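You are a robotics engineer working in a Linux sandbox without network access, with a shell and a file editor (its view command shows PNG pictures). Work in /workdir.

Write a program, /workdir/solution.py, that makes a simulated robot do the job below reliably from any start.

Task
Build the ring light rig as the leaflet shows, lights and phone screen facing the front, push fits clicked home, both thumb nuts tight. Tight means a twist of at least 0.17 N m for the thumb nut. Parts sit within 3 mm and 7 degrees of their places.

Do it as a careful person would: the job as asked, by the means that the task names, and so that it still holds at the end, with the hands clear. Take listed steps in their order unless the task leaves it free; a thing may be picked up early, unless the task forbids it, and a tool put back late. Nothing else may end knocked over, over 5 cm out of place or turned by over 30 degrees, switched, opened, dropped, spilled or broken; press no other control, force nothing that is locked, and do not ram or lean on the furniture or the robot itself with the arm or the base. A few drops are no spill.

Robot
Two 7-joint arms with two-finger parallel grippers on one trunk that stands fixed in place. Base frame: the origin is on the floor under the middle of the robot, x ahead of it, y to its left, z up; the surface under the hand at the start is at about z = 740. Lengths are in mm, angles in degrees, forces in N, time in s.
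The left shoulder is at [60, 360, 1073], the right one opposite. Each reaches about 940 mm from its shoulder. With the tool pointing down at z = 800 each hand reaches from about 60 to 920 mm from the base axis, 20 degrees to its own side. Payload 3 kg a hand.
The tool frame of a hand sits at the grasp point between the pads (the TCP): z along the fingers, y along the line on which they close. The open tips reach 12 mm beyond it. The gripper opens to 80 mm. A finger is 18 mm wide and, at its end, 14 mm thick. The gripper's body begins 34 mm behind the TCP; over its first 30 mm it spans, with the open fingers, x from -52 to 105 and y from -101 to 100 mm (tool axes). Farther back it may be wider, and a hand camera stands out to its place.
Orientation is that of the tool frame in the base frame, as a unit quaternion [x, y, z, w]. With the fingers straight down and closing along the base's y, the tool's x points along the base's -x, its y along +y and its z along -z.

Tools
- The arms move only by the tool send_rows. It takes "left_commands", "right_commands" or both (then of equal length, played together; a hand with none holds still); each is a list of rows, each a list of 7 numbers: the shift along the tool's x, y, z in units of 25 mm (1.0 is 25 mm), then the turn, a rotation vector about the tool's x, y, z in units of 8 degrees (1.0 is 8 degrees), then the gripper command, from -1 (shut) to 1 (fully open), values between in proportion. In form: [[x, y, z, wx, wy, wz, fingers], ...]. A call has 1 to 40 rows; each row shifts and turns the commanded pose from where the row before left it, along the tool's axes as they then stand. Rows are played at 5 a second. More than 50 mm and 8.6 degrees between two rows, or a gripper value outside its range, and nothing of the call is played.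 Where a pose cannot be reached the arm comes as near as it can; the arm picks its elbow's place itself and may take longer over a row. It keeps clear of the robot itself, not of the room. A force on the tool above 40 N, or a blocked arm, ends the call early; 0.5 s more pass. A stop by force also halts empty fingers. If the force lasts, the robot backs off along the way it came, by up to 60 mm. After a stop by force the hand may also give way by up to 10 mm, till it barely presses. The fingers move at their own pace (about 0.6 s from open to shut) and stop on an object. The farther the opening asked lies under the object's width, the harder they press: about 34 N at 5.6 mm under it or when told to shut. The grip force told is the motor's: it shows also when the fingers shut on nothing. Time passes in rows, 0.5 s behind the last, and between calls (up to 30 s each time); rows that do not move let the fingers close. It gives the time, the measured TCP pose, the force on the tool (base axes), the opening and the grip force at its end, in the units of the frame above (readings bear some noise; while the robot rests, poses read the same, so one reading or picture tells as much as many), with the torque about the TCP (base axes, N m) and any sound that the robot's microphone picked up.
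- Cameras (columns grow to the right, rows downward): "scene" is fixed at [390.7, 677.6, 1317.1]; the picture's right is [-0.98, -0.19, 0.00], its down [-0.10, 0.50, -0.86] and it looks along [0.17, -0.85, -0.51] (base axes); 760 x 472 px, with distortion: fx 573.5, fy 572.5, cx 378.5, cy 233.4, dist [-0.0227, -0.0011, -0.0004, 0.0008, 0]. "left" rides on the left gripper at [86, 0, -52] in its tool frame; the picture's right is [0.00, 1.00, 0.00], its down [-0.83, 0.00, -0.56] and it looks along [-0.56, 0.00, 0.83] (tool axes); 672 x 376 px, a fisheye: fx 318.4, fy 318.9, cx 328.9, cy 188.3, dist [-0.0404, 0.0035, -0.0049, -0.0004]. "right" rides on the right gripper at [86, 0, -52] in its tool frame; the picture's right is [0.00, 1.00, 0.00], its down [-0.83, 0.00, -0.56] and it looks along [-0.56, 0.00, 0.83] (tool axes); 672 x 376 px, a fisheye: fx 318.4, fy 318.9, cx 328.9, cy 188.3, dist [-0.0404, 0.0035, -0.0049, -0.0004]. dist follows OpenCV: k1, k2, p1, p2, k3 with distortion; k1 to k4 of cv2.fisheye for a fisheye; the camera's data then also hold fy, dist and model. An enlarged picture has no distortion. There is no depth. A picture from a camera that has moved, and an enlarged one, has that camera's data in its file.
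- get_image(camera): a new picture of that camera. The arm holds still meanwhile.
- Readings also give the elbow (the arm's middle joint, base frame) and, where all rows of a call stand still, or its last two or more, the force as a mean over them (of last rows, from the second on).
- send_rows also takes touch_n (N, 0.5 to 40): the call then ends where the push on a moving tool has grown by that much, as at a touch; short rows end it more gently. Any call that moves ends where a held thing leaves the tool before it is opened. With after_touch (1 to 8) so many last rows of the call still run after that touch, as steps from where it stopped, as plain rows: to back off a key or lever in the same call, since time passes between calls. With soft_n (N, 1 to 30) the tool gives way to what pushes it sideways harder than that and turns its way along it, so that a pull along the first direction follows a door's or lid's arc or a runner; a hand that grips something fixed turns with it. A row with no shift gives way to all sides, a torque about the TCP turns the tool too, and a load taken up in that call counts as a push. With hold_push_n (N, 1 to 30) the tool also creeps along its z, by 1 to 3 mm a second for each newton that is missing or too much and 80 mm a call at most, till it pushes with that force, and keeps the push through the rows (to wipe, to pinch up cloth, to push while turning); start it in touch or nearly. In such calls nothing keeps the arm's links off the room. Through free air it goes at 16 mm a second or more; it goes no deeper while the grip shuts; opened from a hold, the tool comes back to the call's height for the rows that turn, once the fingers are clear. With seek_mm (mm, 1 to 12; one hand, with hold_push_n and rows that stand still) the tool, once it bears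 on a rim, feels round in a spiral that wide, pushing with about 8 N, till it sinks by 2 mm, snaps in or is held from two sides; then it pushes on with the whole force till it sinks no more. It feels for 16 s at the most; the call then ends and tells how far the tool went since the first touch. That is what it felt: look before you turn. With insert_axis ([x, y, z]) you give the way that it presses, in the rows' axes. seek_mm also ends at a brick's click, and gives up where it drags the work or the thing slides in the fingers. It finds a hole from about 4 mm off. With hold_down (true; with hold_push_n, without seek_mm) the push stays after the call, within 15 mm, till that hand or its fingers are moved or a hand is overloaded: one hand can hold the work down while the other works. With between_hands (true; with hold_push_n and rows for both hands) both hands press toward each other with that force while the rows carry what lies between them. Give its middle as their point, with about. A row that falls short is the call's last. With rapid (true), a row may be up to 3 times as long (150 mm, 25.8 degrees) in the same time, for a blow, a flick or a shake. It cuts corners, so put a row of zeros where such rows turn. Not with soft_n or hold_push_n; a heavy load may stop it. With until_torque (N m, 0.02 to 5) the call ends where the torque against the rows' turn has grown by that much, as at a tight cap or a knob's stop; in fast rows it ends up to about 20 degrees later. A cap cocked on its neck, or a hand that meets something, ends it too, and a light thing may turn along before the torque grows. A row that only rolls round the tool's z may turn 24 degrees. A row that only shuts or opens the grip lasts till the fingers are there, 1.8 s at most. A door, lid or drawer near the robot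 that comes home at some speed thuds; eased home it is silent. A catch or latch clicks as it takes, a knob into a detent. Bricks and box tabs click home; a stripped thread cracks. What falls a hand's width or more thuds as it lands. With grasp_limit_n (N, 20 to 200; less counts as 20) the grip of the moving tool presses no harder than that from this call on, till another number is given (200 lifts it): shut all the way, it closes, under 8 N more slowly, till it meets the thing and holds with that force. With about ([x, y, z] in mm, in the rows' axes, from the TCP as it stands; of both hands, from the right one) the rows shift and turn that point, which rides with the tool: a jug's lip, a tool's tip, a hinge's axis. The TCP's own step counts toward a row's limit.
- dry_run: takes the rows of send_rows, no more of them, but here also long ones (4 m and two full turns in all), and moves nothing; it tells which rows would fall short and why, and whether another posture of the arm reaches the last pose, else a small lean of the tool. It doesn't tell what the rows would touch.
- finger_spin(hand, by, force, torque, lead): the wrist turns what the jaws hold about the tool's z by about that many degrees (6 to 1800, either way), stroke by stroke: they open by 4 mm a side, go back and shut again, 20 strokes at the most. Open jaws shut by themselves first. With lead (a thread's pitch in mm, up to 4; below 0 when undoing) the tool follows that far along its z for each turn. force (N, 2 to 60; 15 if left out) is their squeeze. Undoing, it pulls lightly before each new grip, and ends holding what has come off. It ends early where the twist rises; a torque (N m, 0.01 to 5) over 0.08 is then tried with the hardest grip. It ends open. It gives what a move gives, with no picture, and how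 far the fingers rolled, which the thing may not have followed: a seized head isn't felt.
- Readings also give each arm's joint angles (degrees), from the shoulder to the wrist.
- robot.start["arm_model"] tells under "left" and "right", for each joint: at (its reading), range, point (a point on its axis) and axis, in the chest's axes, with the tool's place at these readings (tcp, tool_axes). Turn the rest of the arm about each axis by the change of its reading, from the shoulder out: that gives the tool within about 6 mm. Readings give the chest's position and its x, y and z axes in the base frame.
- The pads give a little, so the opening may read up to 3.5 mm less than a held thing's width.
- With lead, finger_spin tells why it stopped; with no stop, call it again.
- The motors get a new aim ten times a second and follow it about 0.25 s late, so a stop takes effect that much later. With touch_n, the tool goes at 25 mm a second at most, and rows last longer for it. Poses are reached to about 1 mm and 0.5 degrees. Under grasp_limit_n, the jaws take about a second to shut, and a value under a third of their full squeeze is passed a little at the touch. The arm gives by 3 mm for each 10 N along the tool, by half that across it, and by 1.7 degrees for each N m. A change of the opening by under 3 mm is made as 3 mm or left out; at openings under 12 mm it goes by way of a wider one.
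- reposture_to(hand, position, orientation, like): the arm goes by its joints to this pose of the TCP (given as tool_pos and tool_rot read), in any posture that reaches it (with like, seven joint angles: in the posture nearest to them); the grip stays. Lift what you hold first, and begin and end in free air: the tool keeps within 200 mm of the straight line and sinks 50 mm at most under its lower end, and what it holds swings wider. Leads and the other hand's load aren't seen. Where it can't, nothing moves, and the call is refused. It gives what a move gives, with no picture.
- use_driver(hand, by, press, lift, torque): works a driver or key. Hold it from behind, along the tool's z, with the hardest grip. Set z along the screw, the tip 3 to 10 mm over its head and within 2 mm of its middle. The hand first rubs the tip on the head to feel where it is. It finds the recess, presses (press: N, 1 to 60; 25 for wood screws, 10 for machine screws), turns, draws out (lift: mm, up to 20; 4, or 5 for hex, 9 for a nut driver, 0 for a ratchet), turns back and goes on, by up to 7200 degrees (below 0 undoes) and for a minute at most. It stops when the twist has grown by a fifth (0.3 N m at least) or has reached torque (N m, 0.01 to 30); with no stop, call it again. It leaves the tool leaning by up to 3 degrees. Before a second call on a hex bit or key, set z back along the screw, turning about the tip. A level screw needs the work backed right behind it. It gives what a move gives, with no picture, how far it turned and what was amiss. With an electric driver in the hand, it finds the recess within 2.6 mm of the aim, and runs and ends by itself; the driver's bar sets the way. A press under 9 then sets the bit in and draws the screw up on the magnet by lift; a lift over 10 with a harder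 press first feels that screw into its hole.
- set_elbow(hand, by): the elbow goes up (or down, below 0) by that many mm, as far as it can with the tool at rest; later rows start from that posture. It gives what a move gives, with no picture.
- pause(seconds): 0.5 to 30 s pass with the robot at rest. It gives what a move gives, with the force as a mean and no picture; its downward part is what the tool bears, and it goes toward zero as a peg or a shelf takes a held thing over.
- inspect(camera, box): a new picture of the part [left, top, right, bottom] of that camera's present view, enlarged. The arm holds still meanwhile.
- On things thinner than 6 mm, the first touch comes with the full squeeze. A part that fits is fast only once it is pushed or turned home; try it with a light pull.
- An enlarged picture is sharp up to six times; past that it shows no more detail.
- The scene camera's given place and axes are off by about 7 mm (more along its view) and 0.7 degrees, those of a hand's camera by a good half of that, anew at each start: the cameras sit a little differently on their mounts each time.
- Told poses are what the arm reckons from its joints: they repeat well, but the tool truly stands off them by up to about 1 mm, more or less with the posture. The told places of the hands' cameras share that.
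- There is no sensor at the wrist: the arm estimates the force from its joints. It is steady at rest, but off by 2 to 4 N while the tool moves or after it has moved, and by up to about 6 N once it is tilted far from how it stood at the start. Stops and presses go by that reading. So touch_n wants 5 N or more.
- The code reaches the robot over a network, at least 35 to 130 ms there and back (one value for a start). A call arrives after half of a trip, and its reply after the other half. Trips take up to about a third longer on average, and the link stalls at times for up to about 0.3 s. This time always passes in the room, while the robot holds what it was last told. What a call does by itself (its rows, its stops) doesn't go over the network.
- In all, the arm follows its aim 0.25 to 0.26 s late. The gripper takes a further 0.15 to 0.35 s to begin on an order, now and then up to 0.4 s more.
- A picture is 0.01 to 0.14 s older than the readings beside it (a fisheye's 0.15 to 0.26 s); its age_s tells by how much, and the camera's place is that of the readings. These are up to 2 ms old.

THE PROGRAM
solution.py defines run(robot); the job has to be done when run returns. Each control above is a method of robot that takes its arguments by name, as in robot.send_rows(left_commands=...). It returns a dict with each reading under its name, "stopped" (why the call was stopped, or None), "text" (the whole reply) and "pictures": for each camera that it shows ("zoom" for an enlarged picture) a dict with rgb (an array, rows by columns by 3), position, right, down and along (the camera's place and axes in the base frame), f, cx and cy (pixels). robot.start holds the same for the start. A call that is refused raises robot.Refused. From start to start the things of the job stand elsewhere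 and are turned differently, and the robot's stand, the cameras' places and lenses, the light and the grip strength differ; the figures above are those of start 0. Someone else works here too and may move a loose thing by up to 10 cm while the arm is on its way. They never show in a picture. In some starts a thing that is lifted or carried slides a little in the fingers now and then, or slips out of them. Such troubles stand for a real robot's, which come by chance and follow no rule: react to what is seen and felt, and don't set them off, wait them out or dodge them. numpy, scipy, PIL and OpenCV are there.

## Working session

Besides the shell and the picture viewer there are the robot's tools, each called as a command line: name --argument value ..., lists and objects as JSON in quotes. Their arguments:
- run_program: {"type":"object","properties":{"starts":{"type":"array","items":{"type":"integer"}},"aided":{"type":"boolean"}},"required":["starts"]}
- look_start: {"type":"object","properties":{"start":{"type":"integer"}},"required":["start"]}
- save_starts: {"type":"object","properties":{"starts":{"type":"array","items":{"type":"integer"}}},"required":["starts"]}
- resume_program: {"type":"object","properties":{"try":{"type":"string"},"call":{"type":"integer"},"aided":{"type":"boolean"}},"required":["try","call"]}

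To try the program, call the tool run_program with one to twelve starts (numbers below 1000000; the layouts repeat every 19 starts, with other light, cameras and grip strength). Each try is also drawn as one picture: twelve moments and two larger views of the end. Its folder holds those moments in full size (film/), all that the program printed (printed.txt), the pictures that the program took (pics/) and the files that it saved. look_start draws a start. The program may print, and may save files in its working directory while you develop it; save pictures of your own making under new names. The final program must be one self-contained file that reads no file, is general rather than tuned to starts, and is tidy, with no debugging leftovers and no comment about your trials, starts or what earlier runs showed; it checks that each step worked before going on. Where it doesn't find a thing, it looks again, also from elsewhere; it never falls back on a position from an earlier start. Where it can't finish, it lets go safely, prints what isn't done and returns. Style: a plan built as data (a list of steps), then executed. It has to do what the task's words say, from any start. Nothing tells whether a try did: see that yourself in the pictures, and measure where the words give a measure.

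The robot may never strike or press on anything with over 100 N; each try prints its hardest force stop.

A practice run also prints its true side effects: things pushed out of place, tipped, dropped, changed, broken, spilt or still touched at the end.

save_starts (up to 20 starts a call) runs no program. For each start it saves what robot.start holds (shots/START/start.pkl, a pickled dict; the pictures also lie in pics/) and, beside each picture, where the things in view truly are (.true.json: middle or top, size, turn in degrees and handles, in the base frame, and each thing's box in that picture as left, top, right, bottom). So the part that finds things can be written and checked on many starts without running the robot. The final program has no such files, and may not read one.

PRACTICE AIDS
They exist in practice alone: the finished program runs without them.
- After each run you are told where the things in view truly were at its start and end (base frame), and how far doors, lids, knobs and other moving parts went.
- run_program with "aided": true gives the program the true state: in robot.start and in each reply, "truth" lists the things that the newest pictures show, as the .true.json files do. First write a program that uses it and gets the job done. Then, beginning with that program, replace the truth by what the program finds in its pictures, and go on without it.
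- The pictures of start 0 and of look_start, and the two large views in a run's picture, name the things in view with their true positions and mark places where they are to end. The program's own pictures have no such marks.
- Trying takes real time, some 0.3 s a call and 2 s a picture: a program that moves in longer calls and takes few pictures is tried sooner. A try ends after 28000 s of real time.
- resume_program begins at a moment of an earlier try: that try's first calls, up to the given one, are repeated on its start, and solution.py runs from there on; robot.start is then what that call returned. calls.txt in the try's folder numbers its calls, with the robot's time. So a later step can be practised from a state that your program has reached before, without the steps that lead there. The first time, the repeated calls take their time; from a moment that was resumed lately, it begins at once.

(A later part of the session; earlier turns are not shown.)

```bash
cd /workdir && cat src/30_views.py src/35_finding.py
```

```text
# ---------------------------------------------------------------------------------------------
# Pictures, and fitting shapes to their edges
# ---------------------------------------------------------------------------------------------

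def in_sight(points, eye, balls, shapes):
    """Which points are hidden from the eye neither by the balls nor by the placed shapes."""
    way, far = unit(points - eye), np.linalg.norm(points - eye, axis=1)
    centres, radii = balls[0] - eye, balls[1] + 2
    apart_from_eye = np.linalg.norm(centres, axis=1) > radii + 10
    centres, radii = centres[apart_from_eye], radii[apart_from_eye]
    along = way @ centres.T
    free = ~((np.sum(centres ** 2, 1) - along ** 2 < radii ** 2) & (along > 0) & (along < far[:, None])).any(1)
    for shape, T in shapes:
        near = free & (np.linalg.norm(np.cross(way, apply(T, shape.middle) - eye), axis=1) < shape.radius)
        if near.any():
            back = inverse(T)
            free[near] = ~shape.hides(apply(back, points[near] - 1.5 * way[near]), apply(back, eye))
    return free


class View:
    """One picture with its camera, and the balls that cover the robot as it stood."""

    def __init__(self, picture, side, correction, balls, wood=None):
        self.side, self.balls = side, balls
        self.camera = pose(picture["position"], axes(picture["along"], np.asarray(picture["down"], float))) @ correction
        self.focal = np.array([picture["f"], picture.get("fy", picture["f"])], float)
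        self.centre = np.array([picture["cx"], picture["cy"]], float)
        self.fisheye = picture.get("model") == "fisheye"
        self.lens = np.asarray(picture.get("dist", ()), float)
        self.image = cv2.GaussianBlur(np.ascontiguousarray(picture["rgb"], np.float32), (0, 0), 0.8)
        self.size = np.array(self.image.shape[1::-1])
        self.wood = table_colour(self) if wood is None else wood

    def moved(self, twist):
        other = copy.copy(self)
        other.camera = self.camera @ from_twist(twist)
        return other

    @property
    def eye(self):
        return self.camera[:3, 3]

    @cached_property
    def hues(self):
        return hue_map(self)

    def bend(self, angle):
        return angle * (1 + sum(k * angle ** (2 * i + 2) for i, k in enumerate(self.lens)))

    def pixels(self, local):
        """Where points given in the camera's frame fall."""
        if self.fisheye:
            off = np.maximum(np.linalg.norm(local[..., :2], axis=-1, keepdims=True), 1e-9)
            flat = local[..., :2] / off * self.bend(np.minimum(np.arctan2(off, local[..., 2:]), 1.45))
        else:
            flat = local[..., :2] / np.maximum(local[..., 2:], 1.0)
        return flat * self.focal + self.centre

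    def project(self, points):
        return self.pixels(apply(inverse(self.camera), points))

    def rays(self, pixels):
        flat = (np.asarray(pixels, float) - self.centre) / self.focal
        off = np.maximum(np.linalg.norm(flat, axis=-1, keepdims=True), 1e-9)
        grid = np.linspace(0, 1.3, 200)
        angle = np.interp(off, self.bend(grid), grid) if self.fisheye else np.arctan(off)
        return np.concatenate([flat / off * np.sin(angle), np.cos(angle)], axis=-1) @ self.camera[:3, :3].T

    def on_level(self, pixels, z):
        """Where the rays through these pixels meet a level plane."""
        rays = self.rays(pixels)
        return self.eye + rays * (z - self.eye[2]) / np.minimum(rays[..., 2:], -0.02)

    def lookup(self, layer, pixels):
        column, row = np.moveaxis(np.clip(pixels + 0.5, 0, self.size - 1).astype(int), -1, 0)
        return layer[row, column]

    def covers(self, pixels, margin=3):
        inside = np.all((pixels >= margin) & (pixels <= self.size - 1 - margin), axis=-1)
        if self.fisheye:
            inside &= np.linalg.norm((pixels - self.centre) / self.focal, axis=-1) < 1.0
        return inside

    def visible_edges(self, shape, T, others=()):
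        """The indices of the shape's edge points that this picture should show."""
        eye = apply(inverse(T), self.eye)
        way = unit(eye - shape.edge)
        front_a, front_b = np.sum(way * shape.normal_a, 1), np.sum(way * shape.normal_b, 1)
        shown = np.where(shape.sharp, np.maximum(front_a, front_b) > 0.12, False) | (front_a * front_b < 0)
        shown &= np.abs(np.sum(way * shape.tangent, 1)) < 0.97
        index = np.flatnonzero(shown)
        index = index[self.covers(self.project(apply(T, shape.edge[index])))]
        index = index[~shape.hides(shape.edge[index] + 0.15 * unit(shape.normal_a + shape.normal_b)[index], eye)]
        return index[in_sight(apply(T, shape.edge[index]), self.eye, self.balls, others)]


class Trace:
    """A shape's visible edge points in one view, with the picture's edges found across each of them."""

    def __init__(self, view, shape, T, index, reach):
        self.points, self.share = apply(T, shape.edge[index]), shape.share[index]
        tangent, pixels = shape.tangent[index] @ T[:3, :3].T, view.project(self.points)
        self.outward = unit(np.cross(self.points - view.eye, tangent))
        along = unit(view.project(self.points + 0.1 * tangent) - pixels)
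        across = along @ np.array([[0, 1], [-1, 0]])
        mm = 0.1 / np.sum((view.project(self.points + 0.1 * self.outward) - pixels) * across, 1)
        self.pixel = np.abs(mm)
        half = int(np.clip(reach / np.median(self.pixel), 4, 90)) + 2
        steps = np.arange(-half, half + 1)
        profile = 0
        for side in (-2, 0, 2) if np.median(self.pixel) < 0.5 else (-1, 0, 1):
            at = ((pixels + side * along)[:, None] + steps[:, None] * across[:, None]).astype(np.float32)
            profile += cv2.remap(view.image, at[..., 0], at[..., 1], cv2.INTER_LINEAR, borderMode=cv2.BORDER_REPLICATE) / 3
        slope = np.linalg.norm(profile[:, 2:] - profile[:, :-2], axis=2) / 2
        flanks = np.pad(slope, ((0, 0), (4, 4)), "edge")
        ridge = np.maximum(slope - 0.45 * (flanks[:, :-8] + flanks[:, 8:]), 0)[:, 1:-1]
        left, mid, right = slope[:, :-2], slope[:, 1:-1], slope[:, 2:]
        ridge[(mid < left) | (mid <= right)] = 0
        fraction = np.clip(0.5 * (left - right) / np.minimum(left - 2 * mid + right, -1e-6), -0.5, 0.5)
        best = np.argsort(-ridge, axis=1)[:, :4]
        height = np.take_along_axis(ridge, best, 1)
        self.offsets = (steps[2:-2][best] + np.take_along_axis(fraction, best, 1)) * mm[:, None]
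        self.strength = height ** 2 / (height ** 2 + 2.0 ** 2) * (0.6 + 0.4 * height / (height + 10))

    def slopes(self, frame):
        """How far each point moves across its edge under a small twist in this frame."""
        moment = np.radians(np.cross(self.points - frame[:3, 3], self.outward))
        return np.hstack([self.outward @ frame[:3, :3], moment @ frame[:3, :3]])

    def match(self, moved, width):
        """For each point, once moved so far, its gap to the picture's edges near it and how well these support it."""
        gaps = moved[:, None] - self.offsets
        weight = self.strength * np.exp(-0.5 * (gaps / np.maximum(width, 0.7 * self.pixel)[:, None]) ** 2)
        return (weight * gaps).sum(1) / np.maximum(weight.sum(1), 1e-9), weight.max(1)


Guess = namedtuple("Guess", "shape pose frame spread riders", defaults=[()])
Fit = namedtuple("Fit", "poses support mounts")


def fit(guesses, views, others=(), reach=8.0, shake=(0.7, 0.1), mount=(0.01, 0.01)):
    """Fits shapes to the views' edges. A guess, and the placed shapes that ride on it, may be off by its spread
    (a twist in its frame), each view by `shake` and each hand's camera by `mount` (mm, degrees). Gives the poses,
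    the share of each guess's edges that the pictures bear out, and the twists that correct the two cameras."""
    spread = np.concatenate([guess.spread for guess in guesses] + [np.repeat(shake, 3)] * len(views) + [np.repeat(mount, 3)] * 2)
    values = np.zeros((len(spread) // 6, 6))
    moved = lambda i, T: guesses[i].frame @ from_twist(values[i]) @ inverse(guesses[i].frame) @ T
    members = [(i, shape, T) for i, guess in enumerate(guesses) for shape, T in [guess[:2], *guess.riders]]
    support = np.zeros((len(guesses), 2))
    for stage in np.geomspace(reach, 1.5, 3):
        shapes, traced, traces = [(shape, moved(i, T)) for i, shape, T in members], values.copy(), []
        for k, view in enumerate(views, len(guesses)):
            arm = len(values) - 2 + SIDES.index(view.side)
            view = view.moved(values[k] + values[arm])
            for n, (shape, T) in enumerate(shapes):
                i, index = members[n][0], view.visible_edges(shape, T, shapes[:n] + shapes[n + 1:] + list(others))
                if len(index):
                    trace = Trace(view, shape, T, index, 1.5 * stage)
                    slopes = np.hstack([trace.slopes(guesses[i].frame)] + 2 * [-trace.slopes(view.camera)])
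                    traces.append((trace, slopes, (6 * np.array([[i], [k], [arm]]) + np.arange(6)).ravel()))
        for width in stage * np.geomspace(0.6, 0.2, 8):
            normal, pull = np.diag(spread ** -2.0), values.ravel() / spread ** 2
            support[:] = 0
            for trace, slopes, columns in traces:
                gap, borne = trace.match(slopes @ (values - traced).ravel()[columns], width)
                weight = trace.share * borne / (borne + 0.15) / np.maximum(2 * width, 1.5 * trace.pixel) ** 2
                normal[np.ix_(columns, columns)] += slopes.T @ (slopes * weight[:, None])
                pull[columns] += slopes.T @ (weight * gap)
                support[columns[0] // 6] += np.array([borne, np.ones(len(borne))]) @ (trace.share / np.maximum(trace.pixel, 0.5))
            values = values - np.linalg.solve(normal, pull).reshape(-1, 6)
    return Fit([moved(i, guess.pose) for i, guess in enumerate(guesses)], support[:, 0] / (support[:, 1] + 5), values[-2:])


# ---------------------------------------------------------------------------------------------
# Finding things by their colours
# ---------------------------------------------------------------------------------------------

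# Ranges of brightness, red over green and green over blue, as logarithms of their ratio to the table's.
HUES = {
    "wood": ((-0.62, 0.35), (-0.08, 0.12), (-0.11, 0.15)),
    "black": ((-9, -0.62), (-0.33, 0.08), (-0.48, 0.05)),
    "grey": ((-0.62, 0.25), (-0.32, -0.08), (-0.48, -0.14)),
    "white": ((0.25, 9), (-0.32, -0.08), (-0.48, -0.14)),
    "red": ((-9, 9), (0.33, 9), (-0.6, 0.25)),
    "blue": ((-9, 9), (-9, -0.3), (-9, -0.52)),
    "yellow": ((-9, 9), (-0.25, 0.3), (0.26, 9)),
    "pink": ((-0.6, 9), (-0.03, 0.3), (-0.5, -0.14)),
}
LABELS = ["hidden", "other", *HUES]

# How much a pixel of each hue speaks for a surface of some colour. Hues that are not named speak against it.
EVIDENCE = {
    "black": {"black": 1, "grey": 0.1},
    "grey": {"grey": 1, "black": 0.2, "white": 0},
    "steel": {"grey": 1, "white": 1, "wood": 0, "black": -0.3, "other": 0.2},
    "white": {"white": 1, "grey": 0.2},
    "paper": {"white": 1, "grey": 0.2, "black": 0, "other": 0},
    "print": {"white": 2, "grey": 1.5, "black": 0.3, "other": 0.5, "wood": 0},
    "red": {"red": 1, "pink": 0.3},
    "blue": {"blue": 1, "grey": 0, "black": 0},
    "yellow": {"yellow": 1, "other": 0},
    "pink": {"pink": 1, "other": 0, "red": 0, "white": 0},
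    "wood": {"wood": 0, "other": 0},
}
VOTES = {colour: np.array([{"hidden": 0, "other": -0.3, **votes}.get(label, -1) for label in LABELS])
         for colour, votes in EVIDENCE.items()}

TABLE_SIZE = np.array([705, 1300])


def silhouette(view, shapes):
    mask = np.zeros(view.image.shape[:2], np.uint8)
    for shape, T in shapes:
        for solid in shape.solids:
            corners = apply(inverse(view.camera) @ T, solid.points)
            points = np.vstack([corners, (corners + np.roll(corners, 1, 0)) / 2])
            points = points[points[:, 2] > 5]
            if len(points):
                cv2.fillConvexPoly(mask, cv2.convexHull(view.pixels(points).round().astype(np.int32)), 1)
    return mask


def table_colour(view):
    """The logarithm of the colour that most of the table has in a picture from above."""
    spots = np.mgrid[520:900:10, -700:300:10, TABLE:TABLE + 1].reshape(3, -1).T
    spots = spots[view.covers(view.project(spots)) & in_sight(spots, view.eye, view.balls, [])]
    logs = np.log(view.lookup(view.image, view.project(spots)) + 8)
    warmth = logs[:, 0] - logs[:, 2]
    return np.median(logs[np.abs(warmth - np.percentile(warmth, 70, method="nearest")) < 0.12], 0)


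def hue_map(view):
    """Each pixel's index into LABELS; the robot counts as hidden."""
    logs = np.log(view.image + 8) - view.wood
    features = np.dstack([logs.mean(2), logs[..., 0] - logs[..., 1], logs[..., 1] - logs[..., 2]])
    labels = np.ones(features.shape[:2], np.uint8)
    for index, ranges in enumerate(map(np.array, HUES.values()), 2):
        labels[np.all((features > ranges[:, 0]) & (features < ranges[:, 1]), 2)] = index
    coarse = np.mgrid[2:view.size[1]:4, 2:view.size[0]:4][::-1].transpose(1, 2, 0)
    clear = in_sight(view.on_level(coarse, TABLE).reshape(-1, 3), view.eye, view.balls, []).reshape(coarse.shape[:2])
    return labels * cv2.resize(np.uint8(clear & view.covers(coarse, 0)), view.size, interpolation=cv2.INTER_NEAREST)


def find_table(views):
    """The table's near right and far left corner: where, seen from above, bright wood ends."""
    grid = np.mgrid[250:1350:5, -1100:800:5, TABLE:TABLE + 1][..., 0].transpose(1, 2, 0)
    total, count = 0, 1e-3
    for view in views:
        pixels = view.project(grid)
        label = view.lookup(view.hues, pixels) * view.covers(pixels)
        bright = np.clip(np.mean(np.log(view.lookup(view.image, pixels) + 8) - view.wood, -1), -0.5, 0.2) + 0.6
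        total, count = total + bright * (label == LABELS.index("wood")), count + (label > 0)

    def first_edge(profile, length):
        rise = np.convolve(profile, [1, 1, 0, -1, -1], "valid")
        return 2 + np.argmax(rise[:-length] - rise[length:])

    top, (deep, wide) = total / count, TABLE_SIZE // 5
    column = first_edge(top[60:120].mean(0), wide)
    corner = grid[first_edge(np.percentile(top[:, column:column + wide], 60, axis=1), deep), column, :2]
    return np.array([corner, corner + TABLE_SIZE])


def inside(area, points, margin=0.0):
    return np.all((points[..., :2] > area[0] + margin) & (points[..., :2] < area[1] - margin), -1)


def lying(kind, T, spread=10.0):
    """The guess that a thing lies on a level surface near this pose."""
    tilt = min(10 / kind.shape.radius, 0.5)
    return Guess(kind.shape, T, pose(apply(T, kind.shape.middle)), np.array([spread, spread, 0.1, tilt, tilt, spread]))


def levelled(T, before, about=(0, 0, 0)):
    """The pose `before`, shifted over the table and turned about the vertical to be most like T."""
    R, (x, y, _), pivot = T[:3, :3] @ before[:3, :3].T, apply(T, about), apply(before, about)
    return shift(x, y, pivot[2]) @ turn(Z, np.degrees(np.arctan2(R[1, 0] - R[0, 1], R[0, 0] + R[1, 1]))) @ pose(-pivot) @ before


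class Search:
    """Looks for one kind of thing in some views, leaving out what known shapes cover and grey beyond the table."""

    def __init__(self, kind, views, known, table):
        self.kind, self.shape, self.views, self.known, self.maps = kind, kind.shape, views, known, []
        self.ballot = np.array([VOTES[colour] for colour in self.shape.skin_colour])
        for view in views:
            labels = view.hues * (1 - cv2.dilate(silhouette(view, known), np.ones((5, 5))))
            grey = np.nonzero(labels == LABELS.index("grey"))
            labels[grey] *= inside(table, view.on_level(np.column_stack(grey[::-1]), TABLE), 5)
            self.maps.append(labels)

    def votes(self, poses, samples):
        """For each pose the pixels' votes for the thing standing there, and how many pixels it should show."""
        if len(poses) * samples > 100000:
            return np.hstack([self.votes(half, samples) for half in np.array_split(poses, 2)])
        shape = self.shape
        some = np.unique(np.linspace(0, len(shape.skin) - 1, samples).astype(int))
        points, normals = apply(poses, shape.skin[some]), shape.skin_normal[some] @ poses[:, :3, :3].transpose(0, 2, 1)
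        total = np.zeros((2, len(poses)))
        for view, labels in zip(self.views, self.maps):
            way = view.eye - points
            facing = np.einsum("ijk,ijk->ij", way, normals)
            row, sample = np.nonzero(facing > 0)
            pixels = view.project(points[row, sample])
            label = view.lookup(labels, pixels) * view.covers(pixels, 0)
            far = np.linalg.norm(way[row, sample], axis=1)
            area = facing[row, sample] / far / np.maximum(far, 150) ** 2 * (label > 0)
            total += [np.bincount(row, weight, len(poses)) for weight in (area * self.ballot[some[sample], label], area)]
        return total * (320 * shape.spacing) ** 2 * len(shape.skin) / len(some)

    def overflow(self, T):
        """How many pixels of the thing's colours lie just outside its outline, weighed as its votes are."""
        total, own = 0.0, self.ballot.max(0) >= 1
        for view, labels in zip(self.views, self.maps):
            far = np.linalg.norm(apply(T, self.shape.middle) - view.eye)
            away = cv2.distanceTransform(1 - silhouette(view, [(self.shape, T)]), cv2.DIST_L2, 3) * far / view.focal[0]
            total += np.sum(own[labels[(away > 4) & (away < 15)]]) * (320 / view.focal[0] * min(far / 150, 1)) ** 2
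        return total

    def patches(self, colour, height):
        """Where the patches of a colour would lie if they were at this height."""
        found = []
        for view, labels in zip(self.views, self.maps):
            mask = cv2.morphologyEx((VOTES[colour][labels] >= 1).astype(np.uint8), cv2.MORPH_OPEN, np.ones((3, 3)))
            _, _, stats, middles = cv2.connectedComponentsWithStats(mask)
            found += list(view.on_level(middles[1:][stats[1:, cv2.CC_STAT_AREA] > 12], height))
        found = np.reshape(found, (-1, 3))
        return found[np.unique(np.round(found / 15), axis=0, return_index=True)[1]]

    def leading(self, poses, count):
        """The indices of the poses with the most votes, leaving out those that are much like a better one."""
        kept, corners = [], np.array(list(itertools.product(*zip(self.shape.low, self.shape.high))))
        alike = max(4, 0.12 * np.median(self.shape.high - self.shape.low))
        for k in np.argsort(-self.votes(poses, 400)[0]):
            twins = apply(poses[k] @ self.kind.symmetry, corners)[:, None]
            if not kept or np.linalg.norm(twins - apply(poses[kept], corners), axis=3).max(2).min() > alike:
                kept.append(k)
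                if len(kept) == count:
                    break
        return kept

    def climb(self, poses, frames, moves):
        """Improves each pose's votes by ever smaller moves, which are twists in its frame."""
        sizes = np.geomspace(4 + self.shape.radius / 8, 1, 4)
        steps = np.array([[np.eye(4)] + [from_twist(sign * size * np.array(move)) for move in moves for sign in (1, -1)]
                          for size in sizes])
        local, frames, stage = inverse(frames) @ poses, frames.copy(), np.zeros(len(poses), int)
        for _ in range(20):
            busy = np.flatnonzero(stage < len(sizes))
            if len(busy):
                tried = frames[busy, None] @ steps[stage[busy]]
                best = self.votes((tried @ local[busy, None]).reshape(-1, 4, 4), 500)[0].reshape(len(busy), -1).argmax(1)
                frames[busy] = tried[np.arange(len(busy)), best]
                stage[busy] += best == 0
        return frames @ local

    def best(self, poses, spread, shake=(0.7, 0.1), least=0.22):
        """Of these resting poses, once fitted, the one that both colours and edges bear out best; or None."""
        found, most = None, 0.0
        for start in poses:
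            (T,), (support,), _ = fit([lying(self.kind, start, spread)], self.views, self.known, shake=shake)
            T = levelled(T, start, self.shape.middle)
            (votes,), (shown,) = self.votes(T[None], 3000)
            merit = (votes - 0.5 * self.overflow(T)) * support ** 2
            if DEBUG: print('   ', apply(T, self.shape.middle), T[2,:3], f'{np.degrees(np.arctan2(T[1,0],T[0,0])):.0f} {votes:.0f} {votes/(shown+1e-9):.2f} {support:.2f} {merit:.0f}')  # dev
            if votes > 0.1 * shown and support > least and merit > most:
                found, most = T, merit
        return found

    def at_rest(self, area, floors=(TABLE,), shake=(0.7, 0.1)):
        """The pose of the thing as it lies within the area, on a surface at one of these heights; or None."""
        shape, poses, pivots = self.shape, [], []
        for rest, floor, colour in itertools.product(self.kind.rests, floors, np.unique(shape.skin_colour)):
            seen = np.maximum(shape.skin_normal @ rest[2, :3] + 0.2, 0)
            if seen[shape.skin_colour == colour].sum() > 0.2 * seen.sum():
                middle = np.average(apply(rest, shape.skin), 0, seen * (shape.skin_colour == colour))
                period = 360 / len(self.kind.symmetry) if abs(rest[2, 2]) > 0.99 else 360
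                turned = [turn(Z, yaw) @ shift(*-middle) @ rest for yaw in self.kind.yaws if yaw < period]
                spots = self.patches(colour, floor + middle[2])
                for spot, T in itertools.product(spots[inside(area, spots)], turned):
                    poses.append(pose(spot) @ T)
                    pivots.append(pose(spot))
        if not poses:
            return None
        poses, pivots = np.array(poses), np.array(pivots)
        kept = self.leading(poses, 36)
        poses = self.climb(poses[kept], pivots[kept], np.eye(6)[[0, 1, 5]] * [[1], [1], [min(80 / shape.radius, 2)]])
        poses = poses[inside(area, apply(poses, shape.middle))]
        return self.best(poses[self.leading(poses, 7)], 10, shake) if len(poses) else None
```

```bash
cd /workdir && cat src/40_kinematics.py src/50_cell.py
```

```text
# ---------------------------------------------------------------------------------------------
# Arm kinematics, for many postures at once
# ---------------------------------------------------------------------------------------------

class Kinematics:
    """One arm, built from the robot's own description of it."""

    EASY = np.array([0, 10, 0, 110, 0, 55, -45.0])
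    STIFFNESS = np.array([0.3, 0.1, 1.0, 0.1, 0.6, 0.1, 0.15])

    def __init__(self, start, side):
        model = start["arm_model"][side]
        chest = pose(start["chest position"], np.transpose(start["chest axes"]))
        self.at = np.array(model["at"], float)
        self.low, self.high = np.array(model["range"], float).T
        self.point = apply(chest, np.array(model["point"], float))
        self.axis = unit(np.array(model["axis"], float) @ chest[:3, :3].T)
        self.tool = chest @ pose(model["tcp"], axes(model["tool_axes"][2], np.array(model["tool_axes"][1], float)))
        self.cross = np.array([np.cross(a, np.eye(3)).T for a in self.axis])
        self.shoulder = self.point[1]
        p, a, tool = self.point, self.axis, self.tool[:3, 2]
        forearm = a[4] * np.sign(a[4] @ (p[4] - p[3]))
        rods = [(0, p[0] - 200 * Z, p[0], 85), (0, p[1] - 60 * a[1], p[1] + 60 * a[1], 70), (1, p[1], p[2], 66),
                (2, p[3] - 55 * a[3], p[3] + 55 * a[3], 66), (3, p[4] - 385 * forearm, p[4] - 200 * forearm, 62),
                (4, p[5] - 75 * a[5], p[5] + 75 * a[5], 52), (5, p[5], p[6] - 107 * tool, 52),
                (5, p[6] - 140 * tool, p[6] - 70 * tool, 48)]
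        rods += [(4, p[5] + 80 * side * a[5], p[5] + 25 * side * a[5] - 200 * forearm, 45) for side in (-1, 1)]
        strings = [chain(rod[1:]) for rod in rods]
        self.ball_centre, self.ball_radius = joined(*strings)
        self.ball_link = np.concatenate([[rod[0]] * len(radii) for rod, (_, radii) in zip(rods, strings)])

    def links(self, q):
        """How each of the seven links has moved since the described posture: shape (n, 7, 4, 4)."""
        angle = np.radians(np.atleast_2d(q) - self.at)[..., None, None]
        R = np.eye(3) + np.sin(angle) * self.cross + (1 - np.cos(angle)) * (self.cross @ self.cross)
        T = np.zeros(R.shape[:2] + (4, 4))
        T[..., :3, :3], T[..., 3, 3] = R, 1
        T[..., :3, 3] = self.point - (R @ self.point[..., None])[..., 0]
        for k in range(1, 7):
            T[:, k] = T[:, k - 1] @ T[:, k]
        return T

    def forward(self, q):
        return self.links(q)[:, 6] @ self.tool

    def solve(self, goals, q, rounds=30, relax=0.25):
        """Damped least squares from the postures q toward the goals; gives postures and which of them arrived."""
        q = np.array(np.broadcast_to(q, (len(goals), 7)), float)
        low, high = self.low + 3, self.high - 3
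        low[3] = 32
        for k in range(rounds):
            T = self.links(q)
            tool = T[:, 6] @ self.tool
            spin = rotation_vectors(goals[:, :3, :3] @ tool[:, :3, :3].transpose(0, 2, 1))
            error = np.hstack([(goals[:, :3, 3] - tool[:, :3, 3]) / 300, spin])
            size = np.linalg.norm(error, axis=1, keepdims=True)
            if k == rounds - 1:
                break
            axis = (T[..., :3, :3] @ self.axis[..., None])[..., 0]
            point = (T[..., :3, :3] @ self.point[..., None])[..., 0] + T[..., :3, 3]
            J = np.concatenate([np.cross(axis, tool[:, None, :3, 3] - point) / 300, axis], 2).transpose(0, 2, 1)
            room = np.minimum(q - low, high - q)
            pull = np.radians(self.EASY - q) * (self.STIFFNESS + np.clip(1 - room / 20, 0, 1)) * relax * (k < rounds - 6)
            error = error * np.minimum(1, 0.6 / np.maximum(size, 1e-9)) - (J @ pull[..., None])[..., 0]
            free = np.ones_like(q)
            for _ in range(2):
                weighted = J * free[:, None]
                gram = weighted @ J.transpose(0, 2, 1) + (1e-4 + 0.02 * np.minimum(size, 1)[..., None]) * np.eye(6)
                step = np.degrees(pull + (weighted.transpose(0, 2, 1) @ np.linalg.solve(gram, error[..., None]))[..., 0])
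                free = np.where((q + step < low) | (q + step > high), 0.02, free)
            q = np.clip(q + step, low, high)
        return q, size[:, 0] < 0.003

    def postures(self, goals):
        """For each goal the easiest posture that reaches it, and its strain (infinite if there is none)."""
        goals = np.asarray(goals)
        best, cost = np.tile(self.EASY, (len(goals), 1)), np.full(len(goals), np.inf)
        wrist = goals[:, :3, 3] - 207 * goals[:, :3, 2]
        near = np.flatnonzero(np.linalg.norm(wrist - self.shoulder, axis=1) < 810)
        seeds = [(0, 0, 40), (0, 0, -130), (40, -80, -45), (-40, 80, -45), (40, -80, -170), (-40, 80, 80)]
        for k, (third, fifth, last) in enumerate(seeds):
            todo = near if k < 2 else near[cost[near] > 2]
            if len(todo):
                q, reached = self.solve(goals[todo], np.array([0, 15, third, 105, fifth, 50, last], float))
                strain = np.where(reached, self.strain(q), np.inf)
                better = strain < cost[todo]
                best[todo[better]], cost[todo[better]] = q[better], strain[better]
        return best, cost

    def strain(self, q):
        """Grows near the joints' limits, with the arm stretched out and with the elbow swung aside."""
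        room = np.minimum(q - self.low, self.high - q)
        return (3 * np.sum(np.clip(1 - room / 25, 0, 1) ** 2, -1) + 3 * np.clip((58 - q[..., 3]) / 25, 0, 2) ** 2
                + (q[..., 2] / 80) ** 2 + (q[..., 4] / 130) ** 2)

    def balls(self, q):
        """Balls that cover the arm from its foot to its wrist, for each posture."""
        T = self.links(q)[:, self.ball_link]
        return (T[..., :3, :3] @ self.ball_centre[..., None])[..., 0] + T[..., :3, 3], self.ball_radius


def chain(*rods):
    """Centres and radii of balls strung along rods (one end, other end, radius)."""
    balls = [np.r_[centre, radius] for a, b, radius in rods
             for centre in np.linspace(a, b, 1 + int(np.ceil(np.linalg.norm(np.subtract(a, b)) / max(0.9 * radius, 6))))]
    return np.array(balls)[:, :3], np.array(balls)[:, 3]


FINGER = chain(*[((x, y, 10), (x, y, -8), 2) for x in (-7, 7) for y in (2, 11)],
               ((0, 7, 5), (0, 8, -7), 7), ((0, 13, -16), (0, 17, -30), 10.5))
PALM = chain(*[((0, -83, z), (0, 83, z), 21) for z in (-55, -87)], *[((x, -95, -41), (x, 95, -41), 7) for x in (-13, 13)],
             *[((-42, y, -52), (-42, y, -68), 12) for y in (-7, 7)],
             ((0, 0, -125), (0, 0, -160), 47), ((0, -68, -128), (0, 68, -128), 33),
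             ((30, 0, -95), (70, 0, -78), 12), ((91, 0, -63), (91, 0, -63), 23))
CAMERA = pose((86, 0, -52), axes((-0.561, 0, 0.828), -np.array([0.828, 0, 0.561])))


def hand_balls(tools, openings):
    """Balls that cover the hand, for each tool pose and opening."""
    tools = np.reshape(tools, (-1, 4, 4))
    finger = FINGER[0] + np.multiply.outer(np.broadcast_to(openings, len(tools)) / 2, Y)[:, None]
    local = np.concatenate([finger, finger * (1, -1, 1), np.broadcast_to(PALM[0], (len(tools), *PALM[0].shape))], 1)
    return apply(tools, local), np.r_[FINGER[1], FINGER[1], PALM[1]]


def joined(*balls):
    return np.concatenate([centres for centres, _ in balls], -2), np.concatenate([radii for _, radii in balls])


def clearance(centres, radii, obstacles, enough):
    """For each set of balls its distance from the nearest of the placed shapes, but no more than enough."""
    least = np.full(len(centres), float(enough))
    if not len(centres):
        return least
    low, high = (centres - radii[:, None]).min(1) - enough, (centres + radii[:, None]).max(1) + enough
    for shape, T in obstacles:
        corners = apply(T, shape.points)
        sets = np.flatnonzero(np.all((low < corners.max(0)) & (high > corners.min(0)), 1))
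        local = apply(inverse(T), centres[sets].reshape(-1, 3)).reshape(len(sets), len(radii), 3)
        outside = np.linalg.norm(np.maximum(np.maximum(shape.low - local, local - shape.high), 0), axis=2)
        row, ball = np.nonzero(outside - radii < enough)
        if len(row):
            distance = shape.distance(local[row, ball])
            distance = np.where(distance > 0, np.maximum(distance, outside[row, ball]), distance)
            np.minimum.at(least, sets[row], distance - radii[ball])
    return least


def ball_gap(centres, radii, other):
    """For each set of balls its distance from one other set."""
    low, high = (other[0] - other[1][:, None]).min(0), (other[0] + other[1][:, None]).max(0)
    outside = np.linalg.norm(np.maximum(np.maximum(low - centres, centres - high), 0), axis=2) - radii
    row, ball = np.nonzero(outside < 60)
    least = np.full(len(centres), 60.0)
    for part in np.array_split(np.arange(len(row)), 1 + len(row) // 20000):
        gaps = (cdist(centres[row[part], ball[part]], other[0]) - other[1]).min(1) - radii[ball[part]]
        np.minimum.at(least, row[part], gaps)
    return least


# ---------------------------------------------------------------------------------------------
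# The robot, and what it believes about the room
# ---------------------------------------------------------------------------------------------

class Thing:
    """A thing in the room. Its pose is None for as long as it is not known. Once mounted it is part of the rig,
    and rocks if it rides on the cross bar."""

    def __init__(self, name, kind):
        self.name, self.kind, self.pose = name, kind, None
        self.mounted = self.rocks = self.clicked = False
        self.bad_grasps = []


class Arm:
    """One arm with its hand and camera. While it holds a load, `grasp` is the tool's pose in the load's frame,
    and `sure` tells whether that can be trusted."""

    def __init__(self, cell, side):
        self.cell, self.side, self.model = cell, side, Kinematics(cell.reading, side)
        self.mount, self.wood = np.eye(4), None
        self.wide = View(cell.reading["pictures"][side], side, self.mount, None, np.zeros(3))
        self.opening, self.load, self.grasp, self.held_width, self.sure = 80.0, None, None, 0.0, True

    def read(self, name):
        return np.array(self.cell.reading[f"{self.side}_{name}"], float)

    @property
    def other(self):
        return self.cell.arms[1 - SIDES.index(self.side)]

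    @property
    def tool(self):
        return pose(self.read("tool_pos"), Rotation.from_quat(self.read("tool_rot")).as_matrix())

    @property
    def joints(self):
        return self.read("joint angles")

    @property
    def width(self):
        return float(self.read("grip_width"))

    def balls(self, q=None, tools=None):
        """The balls of arm and hand in these postures, or in the present one."""
        if q is None:
            centres, radii = self.balls(self.joints[None], self.tool)
            return centres[0], radii
        return joined(self.model.balls(q), hand_balls(self.model.forward(q) if tools is None else tools, self.width))

    def rows(self, goals, step, swing):
        """Rows that take the tool along straight lines through these poses."""
        rows, now = [], self.tool
        for goal in goals:
            twist = to_twist(inverse(now) @ goal)
            count = int(np.ceil(max(np.linalg.norm(twist[:3]) / step, np.linalg.norm(twist[3:]) / swing, 0.1)))
            for k in range(count):
                along = twist[:3] @ turn(twist[3:] * k / count)[:3, :3]
                rows.append([*along / count / 25, *twist[3:] / count / 8, self.opening / 40 - 1])
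            now = goal
        return np.array(rows).tolist()

    def move(self, *goals, step=25.0, swing=6.0, **options):
        """Moves through these poses; tells whether it was stopped on the way."""
        rows = self.rows(goals, step, swing)
        for first in range(0, len(rows), 40):
            if self.cell.call("send_rows", **{f"{self.side}_commands": rows[first:first + 40]}, **options)["stopped"]:
                return not self.cell.false_alarm() or self.move(goals[-1], step=step, swing=swing, **options)
        return False

    def glide(self, *goals, step=25.0):
        """Moves through poses that should be in free air."""
        if self.move(*goals, step=step):
            raise Trouble(f"the {self.side} arm was stopped: {self.cell.reading['stopped']}")

    def reposture(self, goal, q, halvings=3):
        """Turns the joints to a posture; in two halves if the robot refuses to go there at once."""
        try:
            self.cell.call("reposture_to", hand=self.side, position=goal[:3, 3].tolist(), like=q.tolist(),
                           orientation=Rotation.from_matrix(goal[:3, :3]).as_quat().tolist())
        except Refusal:
            if not halvings:
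                raise
            middle = (self.joints + q) / 2
            self.reposture(self.model.forward(middle)[0], middle, halvings - 1)
            self.reposture(goal, q, halvings - 1)
        if self.cell.false_alarm():
            self.reposture(goal, q, halvings)
        if self.cell.reading["stopped"]:
            raise Trouble(f"the {self.side} arm was stopped: {self.cell.reading['stopped']}")

    def grip(self, opening):
        self.opening = float(np.clip(opening, 0, 80))
        self.move(self.tool)

    def take(self, thing, grasp, width):
        """Shuts the fingers on a thing that is this wide between them; on a soft one so little that it stays round."""
        if thing.kind.soft:
            self.grip(width)
        self.grip(width - 3.8 if thing.kind.soft else 0)
        force, give = (0.25, 8) if thing.kind.soft else (3, 5)
        if self.read("finger_force") < force or not width - give < self.width < width + 3:
            missed = self.width
            self.grip(width + 16)
            raise Trouble(f"the fingers shut to {missed:.0f} mm and did not find the {thing.name}")
        self.load, self.grasp, self.held_width, self.sure = thing, grasp, self.width, True

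    def release(self, opening):
        self.load = None
        self.grip(opening)

    def look(self, points=None):
        """A picture of the hand's camera: the whole view, or enlarged around these points."""
        self.cell.rest()
        if points is None:
            return self.view(self.cell.robot.get_image(camera=self.side)["pictures"][self.side])
        pixels = self.wide.pixels(apply(inverse(self.tool @ CAMERA @ self.mount), points))
        low, high = np.clip(pixels.min(0), 0, self.wide.size), np.clip(pixels.max(0), 0, self.wide.size)
        half = np.clip(np.max(high - low) / 2 + 8, 56, 180)
        middle = np.clip((low + high) / 2, half, self.wide.size - half)
        box = np.r_[middle - half, middle + half].round().astype(int).tolist()
        return self.view(self.cell.robot.inspect(camera=self.side, box=box)["pictures"]["zoom"])

    def view(self, picture):
        return View(picture, self.side, self.mount, joined(self.balls(), self.other.balls()), self.wood)


class Cell:
    """The robot at its table."""

    def __init__(self, robot, things):
        self.robot, self.reading, self.things = robot, robot.start, things
        self.moving, self.clicks, self.pops = False, 0, 0
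        self.arms = [Arm(self, side) for side in SIDES]
        self.table = np.array([(300.0, -950.0), (1000.0, 550.0)])
        self.unexplored = [(Shape([box((300, 1000), (-950, 550), (TABLE, 910), "wood"),
                                   box((760, 1000), (-600, 300), (TABLE, 1010), "wood")], step=100), np.eye(4))]

    def call(self, control, **arguments):
        """Calls the robot and keeps track of what its hands hold."""
        try:
            self.reading, self.moving = getattr(self.robot, control)(**arguments), control != "pause"
        except self.robot.Refused as refusal:
            raise Refusal(f"the robot refused: {refusal}") from None
        trace_call(self, control, arguments)  # dev
        self.clicks += "snap" in str(self.reading.get("heard"))
        self.pops += "pop" in str(self.reading.get("heard"))
        for arm in self.arms:
            load = arm.load
            if load and not load.kind.soft and (arm.read("finger_force") < 3 or arm.width < 0.6 * arm.held_width - 1):
                arm.load = load.pose = None
                raise Trouble(f"the {load.name} slipped out of the fingers")
            if load:
                load.pose = arm.tool @ inverse(arm.grasp)
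        return self.reading

    def false_alarm(self):
        """Whether the last call ended only for a loss that is already known, or a soft load that is hard to feel."""
        return "left the tool" in str(self.reading["stopped"])

    def rest(self):
        if self.moving:
            self.call("pause", seconds=0.5)

    def placed(self, skip=()):
        return [thing for thing in self.things.values() if thing.pose is not None and thing not in skip]

    def rig(self, skip=()):
        return [thing for thing in self.placed(skip) if thing.mounted]

    def missing(self):
        return [thing for thing in self.things.values() if thing.pose is None and thing.name != "phone rest"]

    def holder(self, thing):
        return next((arm for arm in self.arms if arm.load is thing), None)

    def shapes(self, skip=()):
        return [(thing.kind.hull, thing.pose) for thing in self.placed(skip)]

    def obstacles(self, skip=()):
        return self.shapes(skip) + self.unexplored

    def room(self, centres, radii, skip=(), enough=15):
        """For each set of balls its distance from the things and from the wall behind the table."""
        wall = np.min(self.table[1, 0] - centres[..., 0] - radii, 1)
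        return np.minimum(wall, clearance(centres, radii, self.obstacles(skip), enough))


def above_table(centres, radii):
    return np.min(centres[..., 2] - radii, 1) - TABLE


def before_robot(centres, radii):
    return np.min(centres[..., 0] - radii, 1) - 170
```

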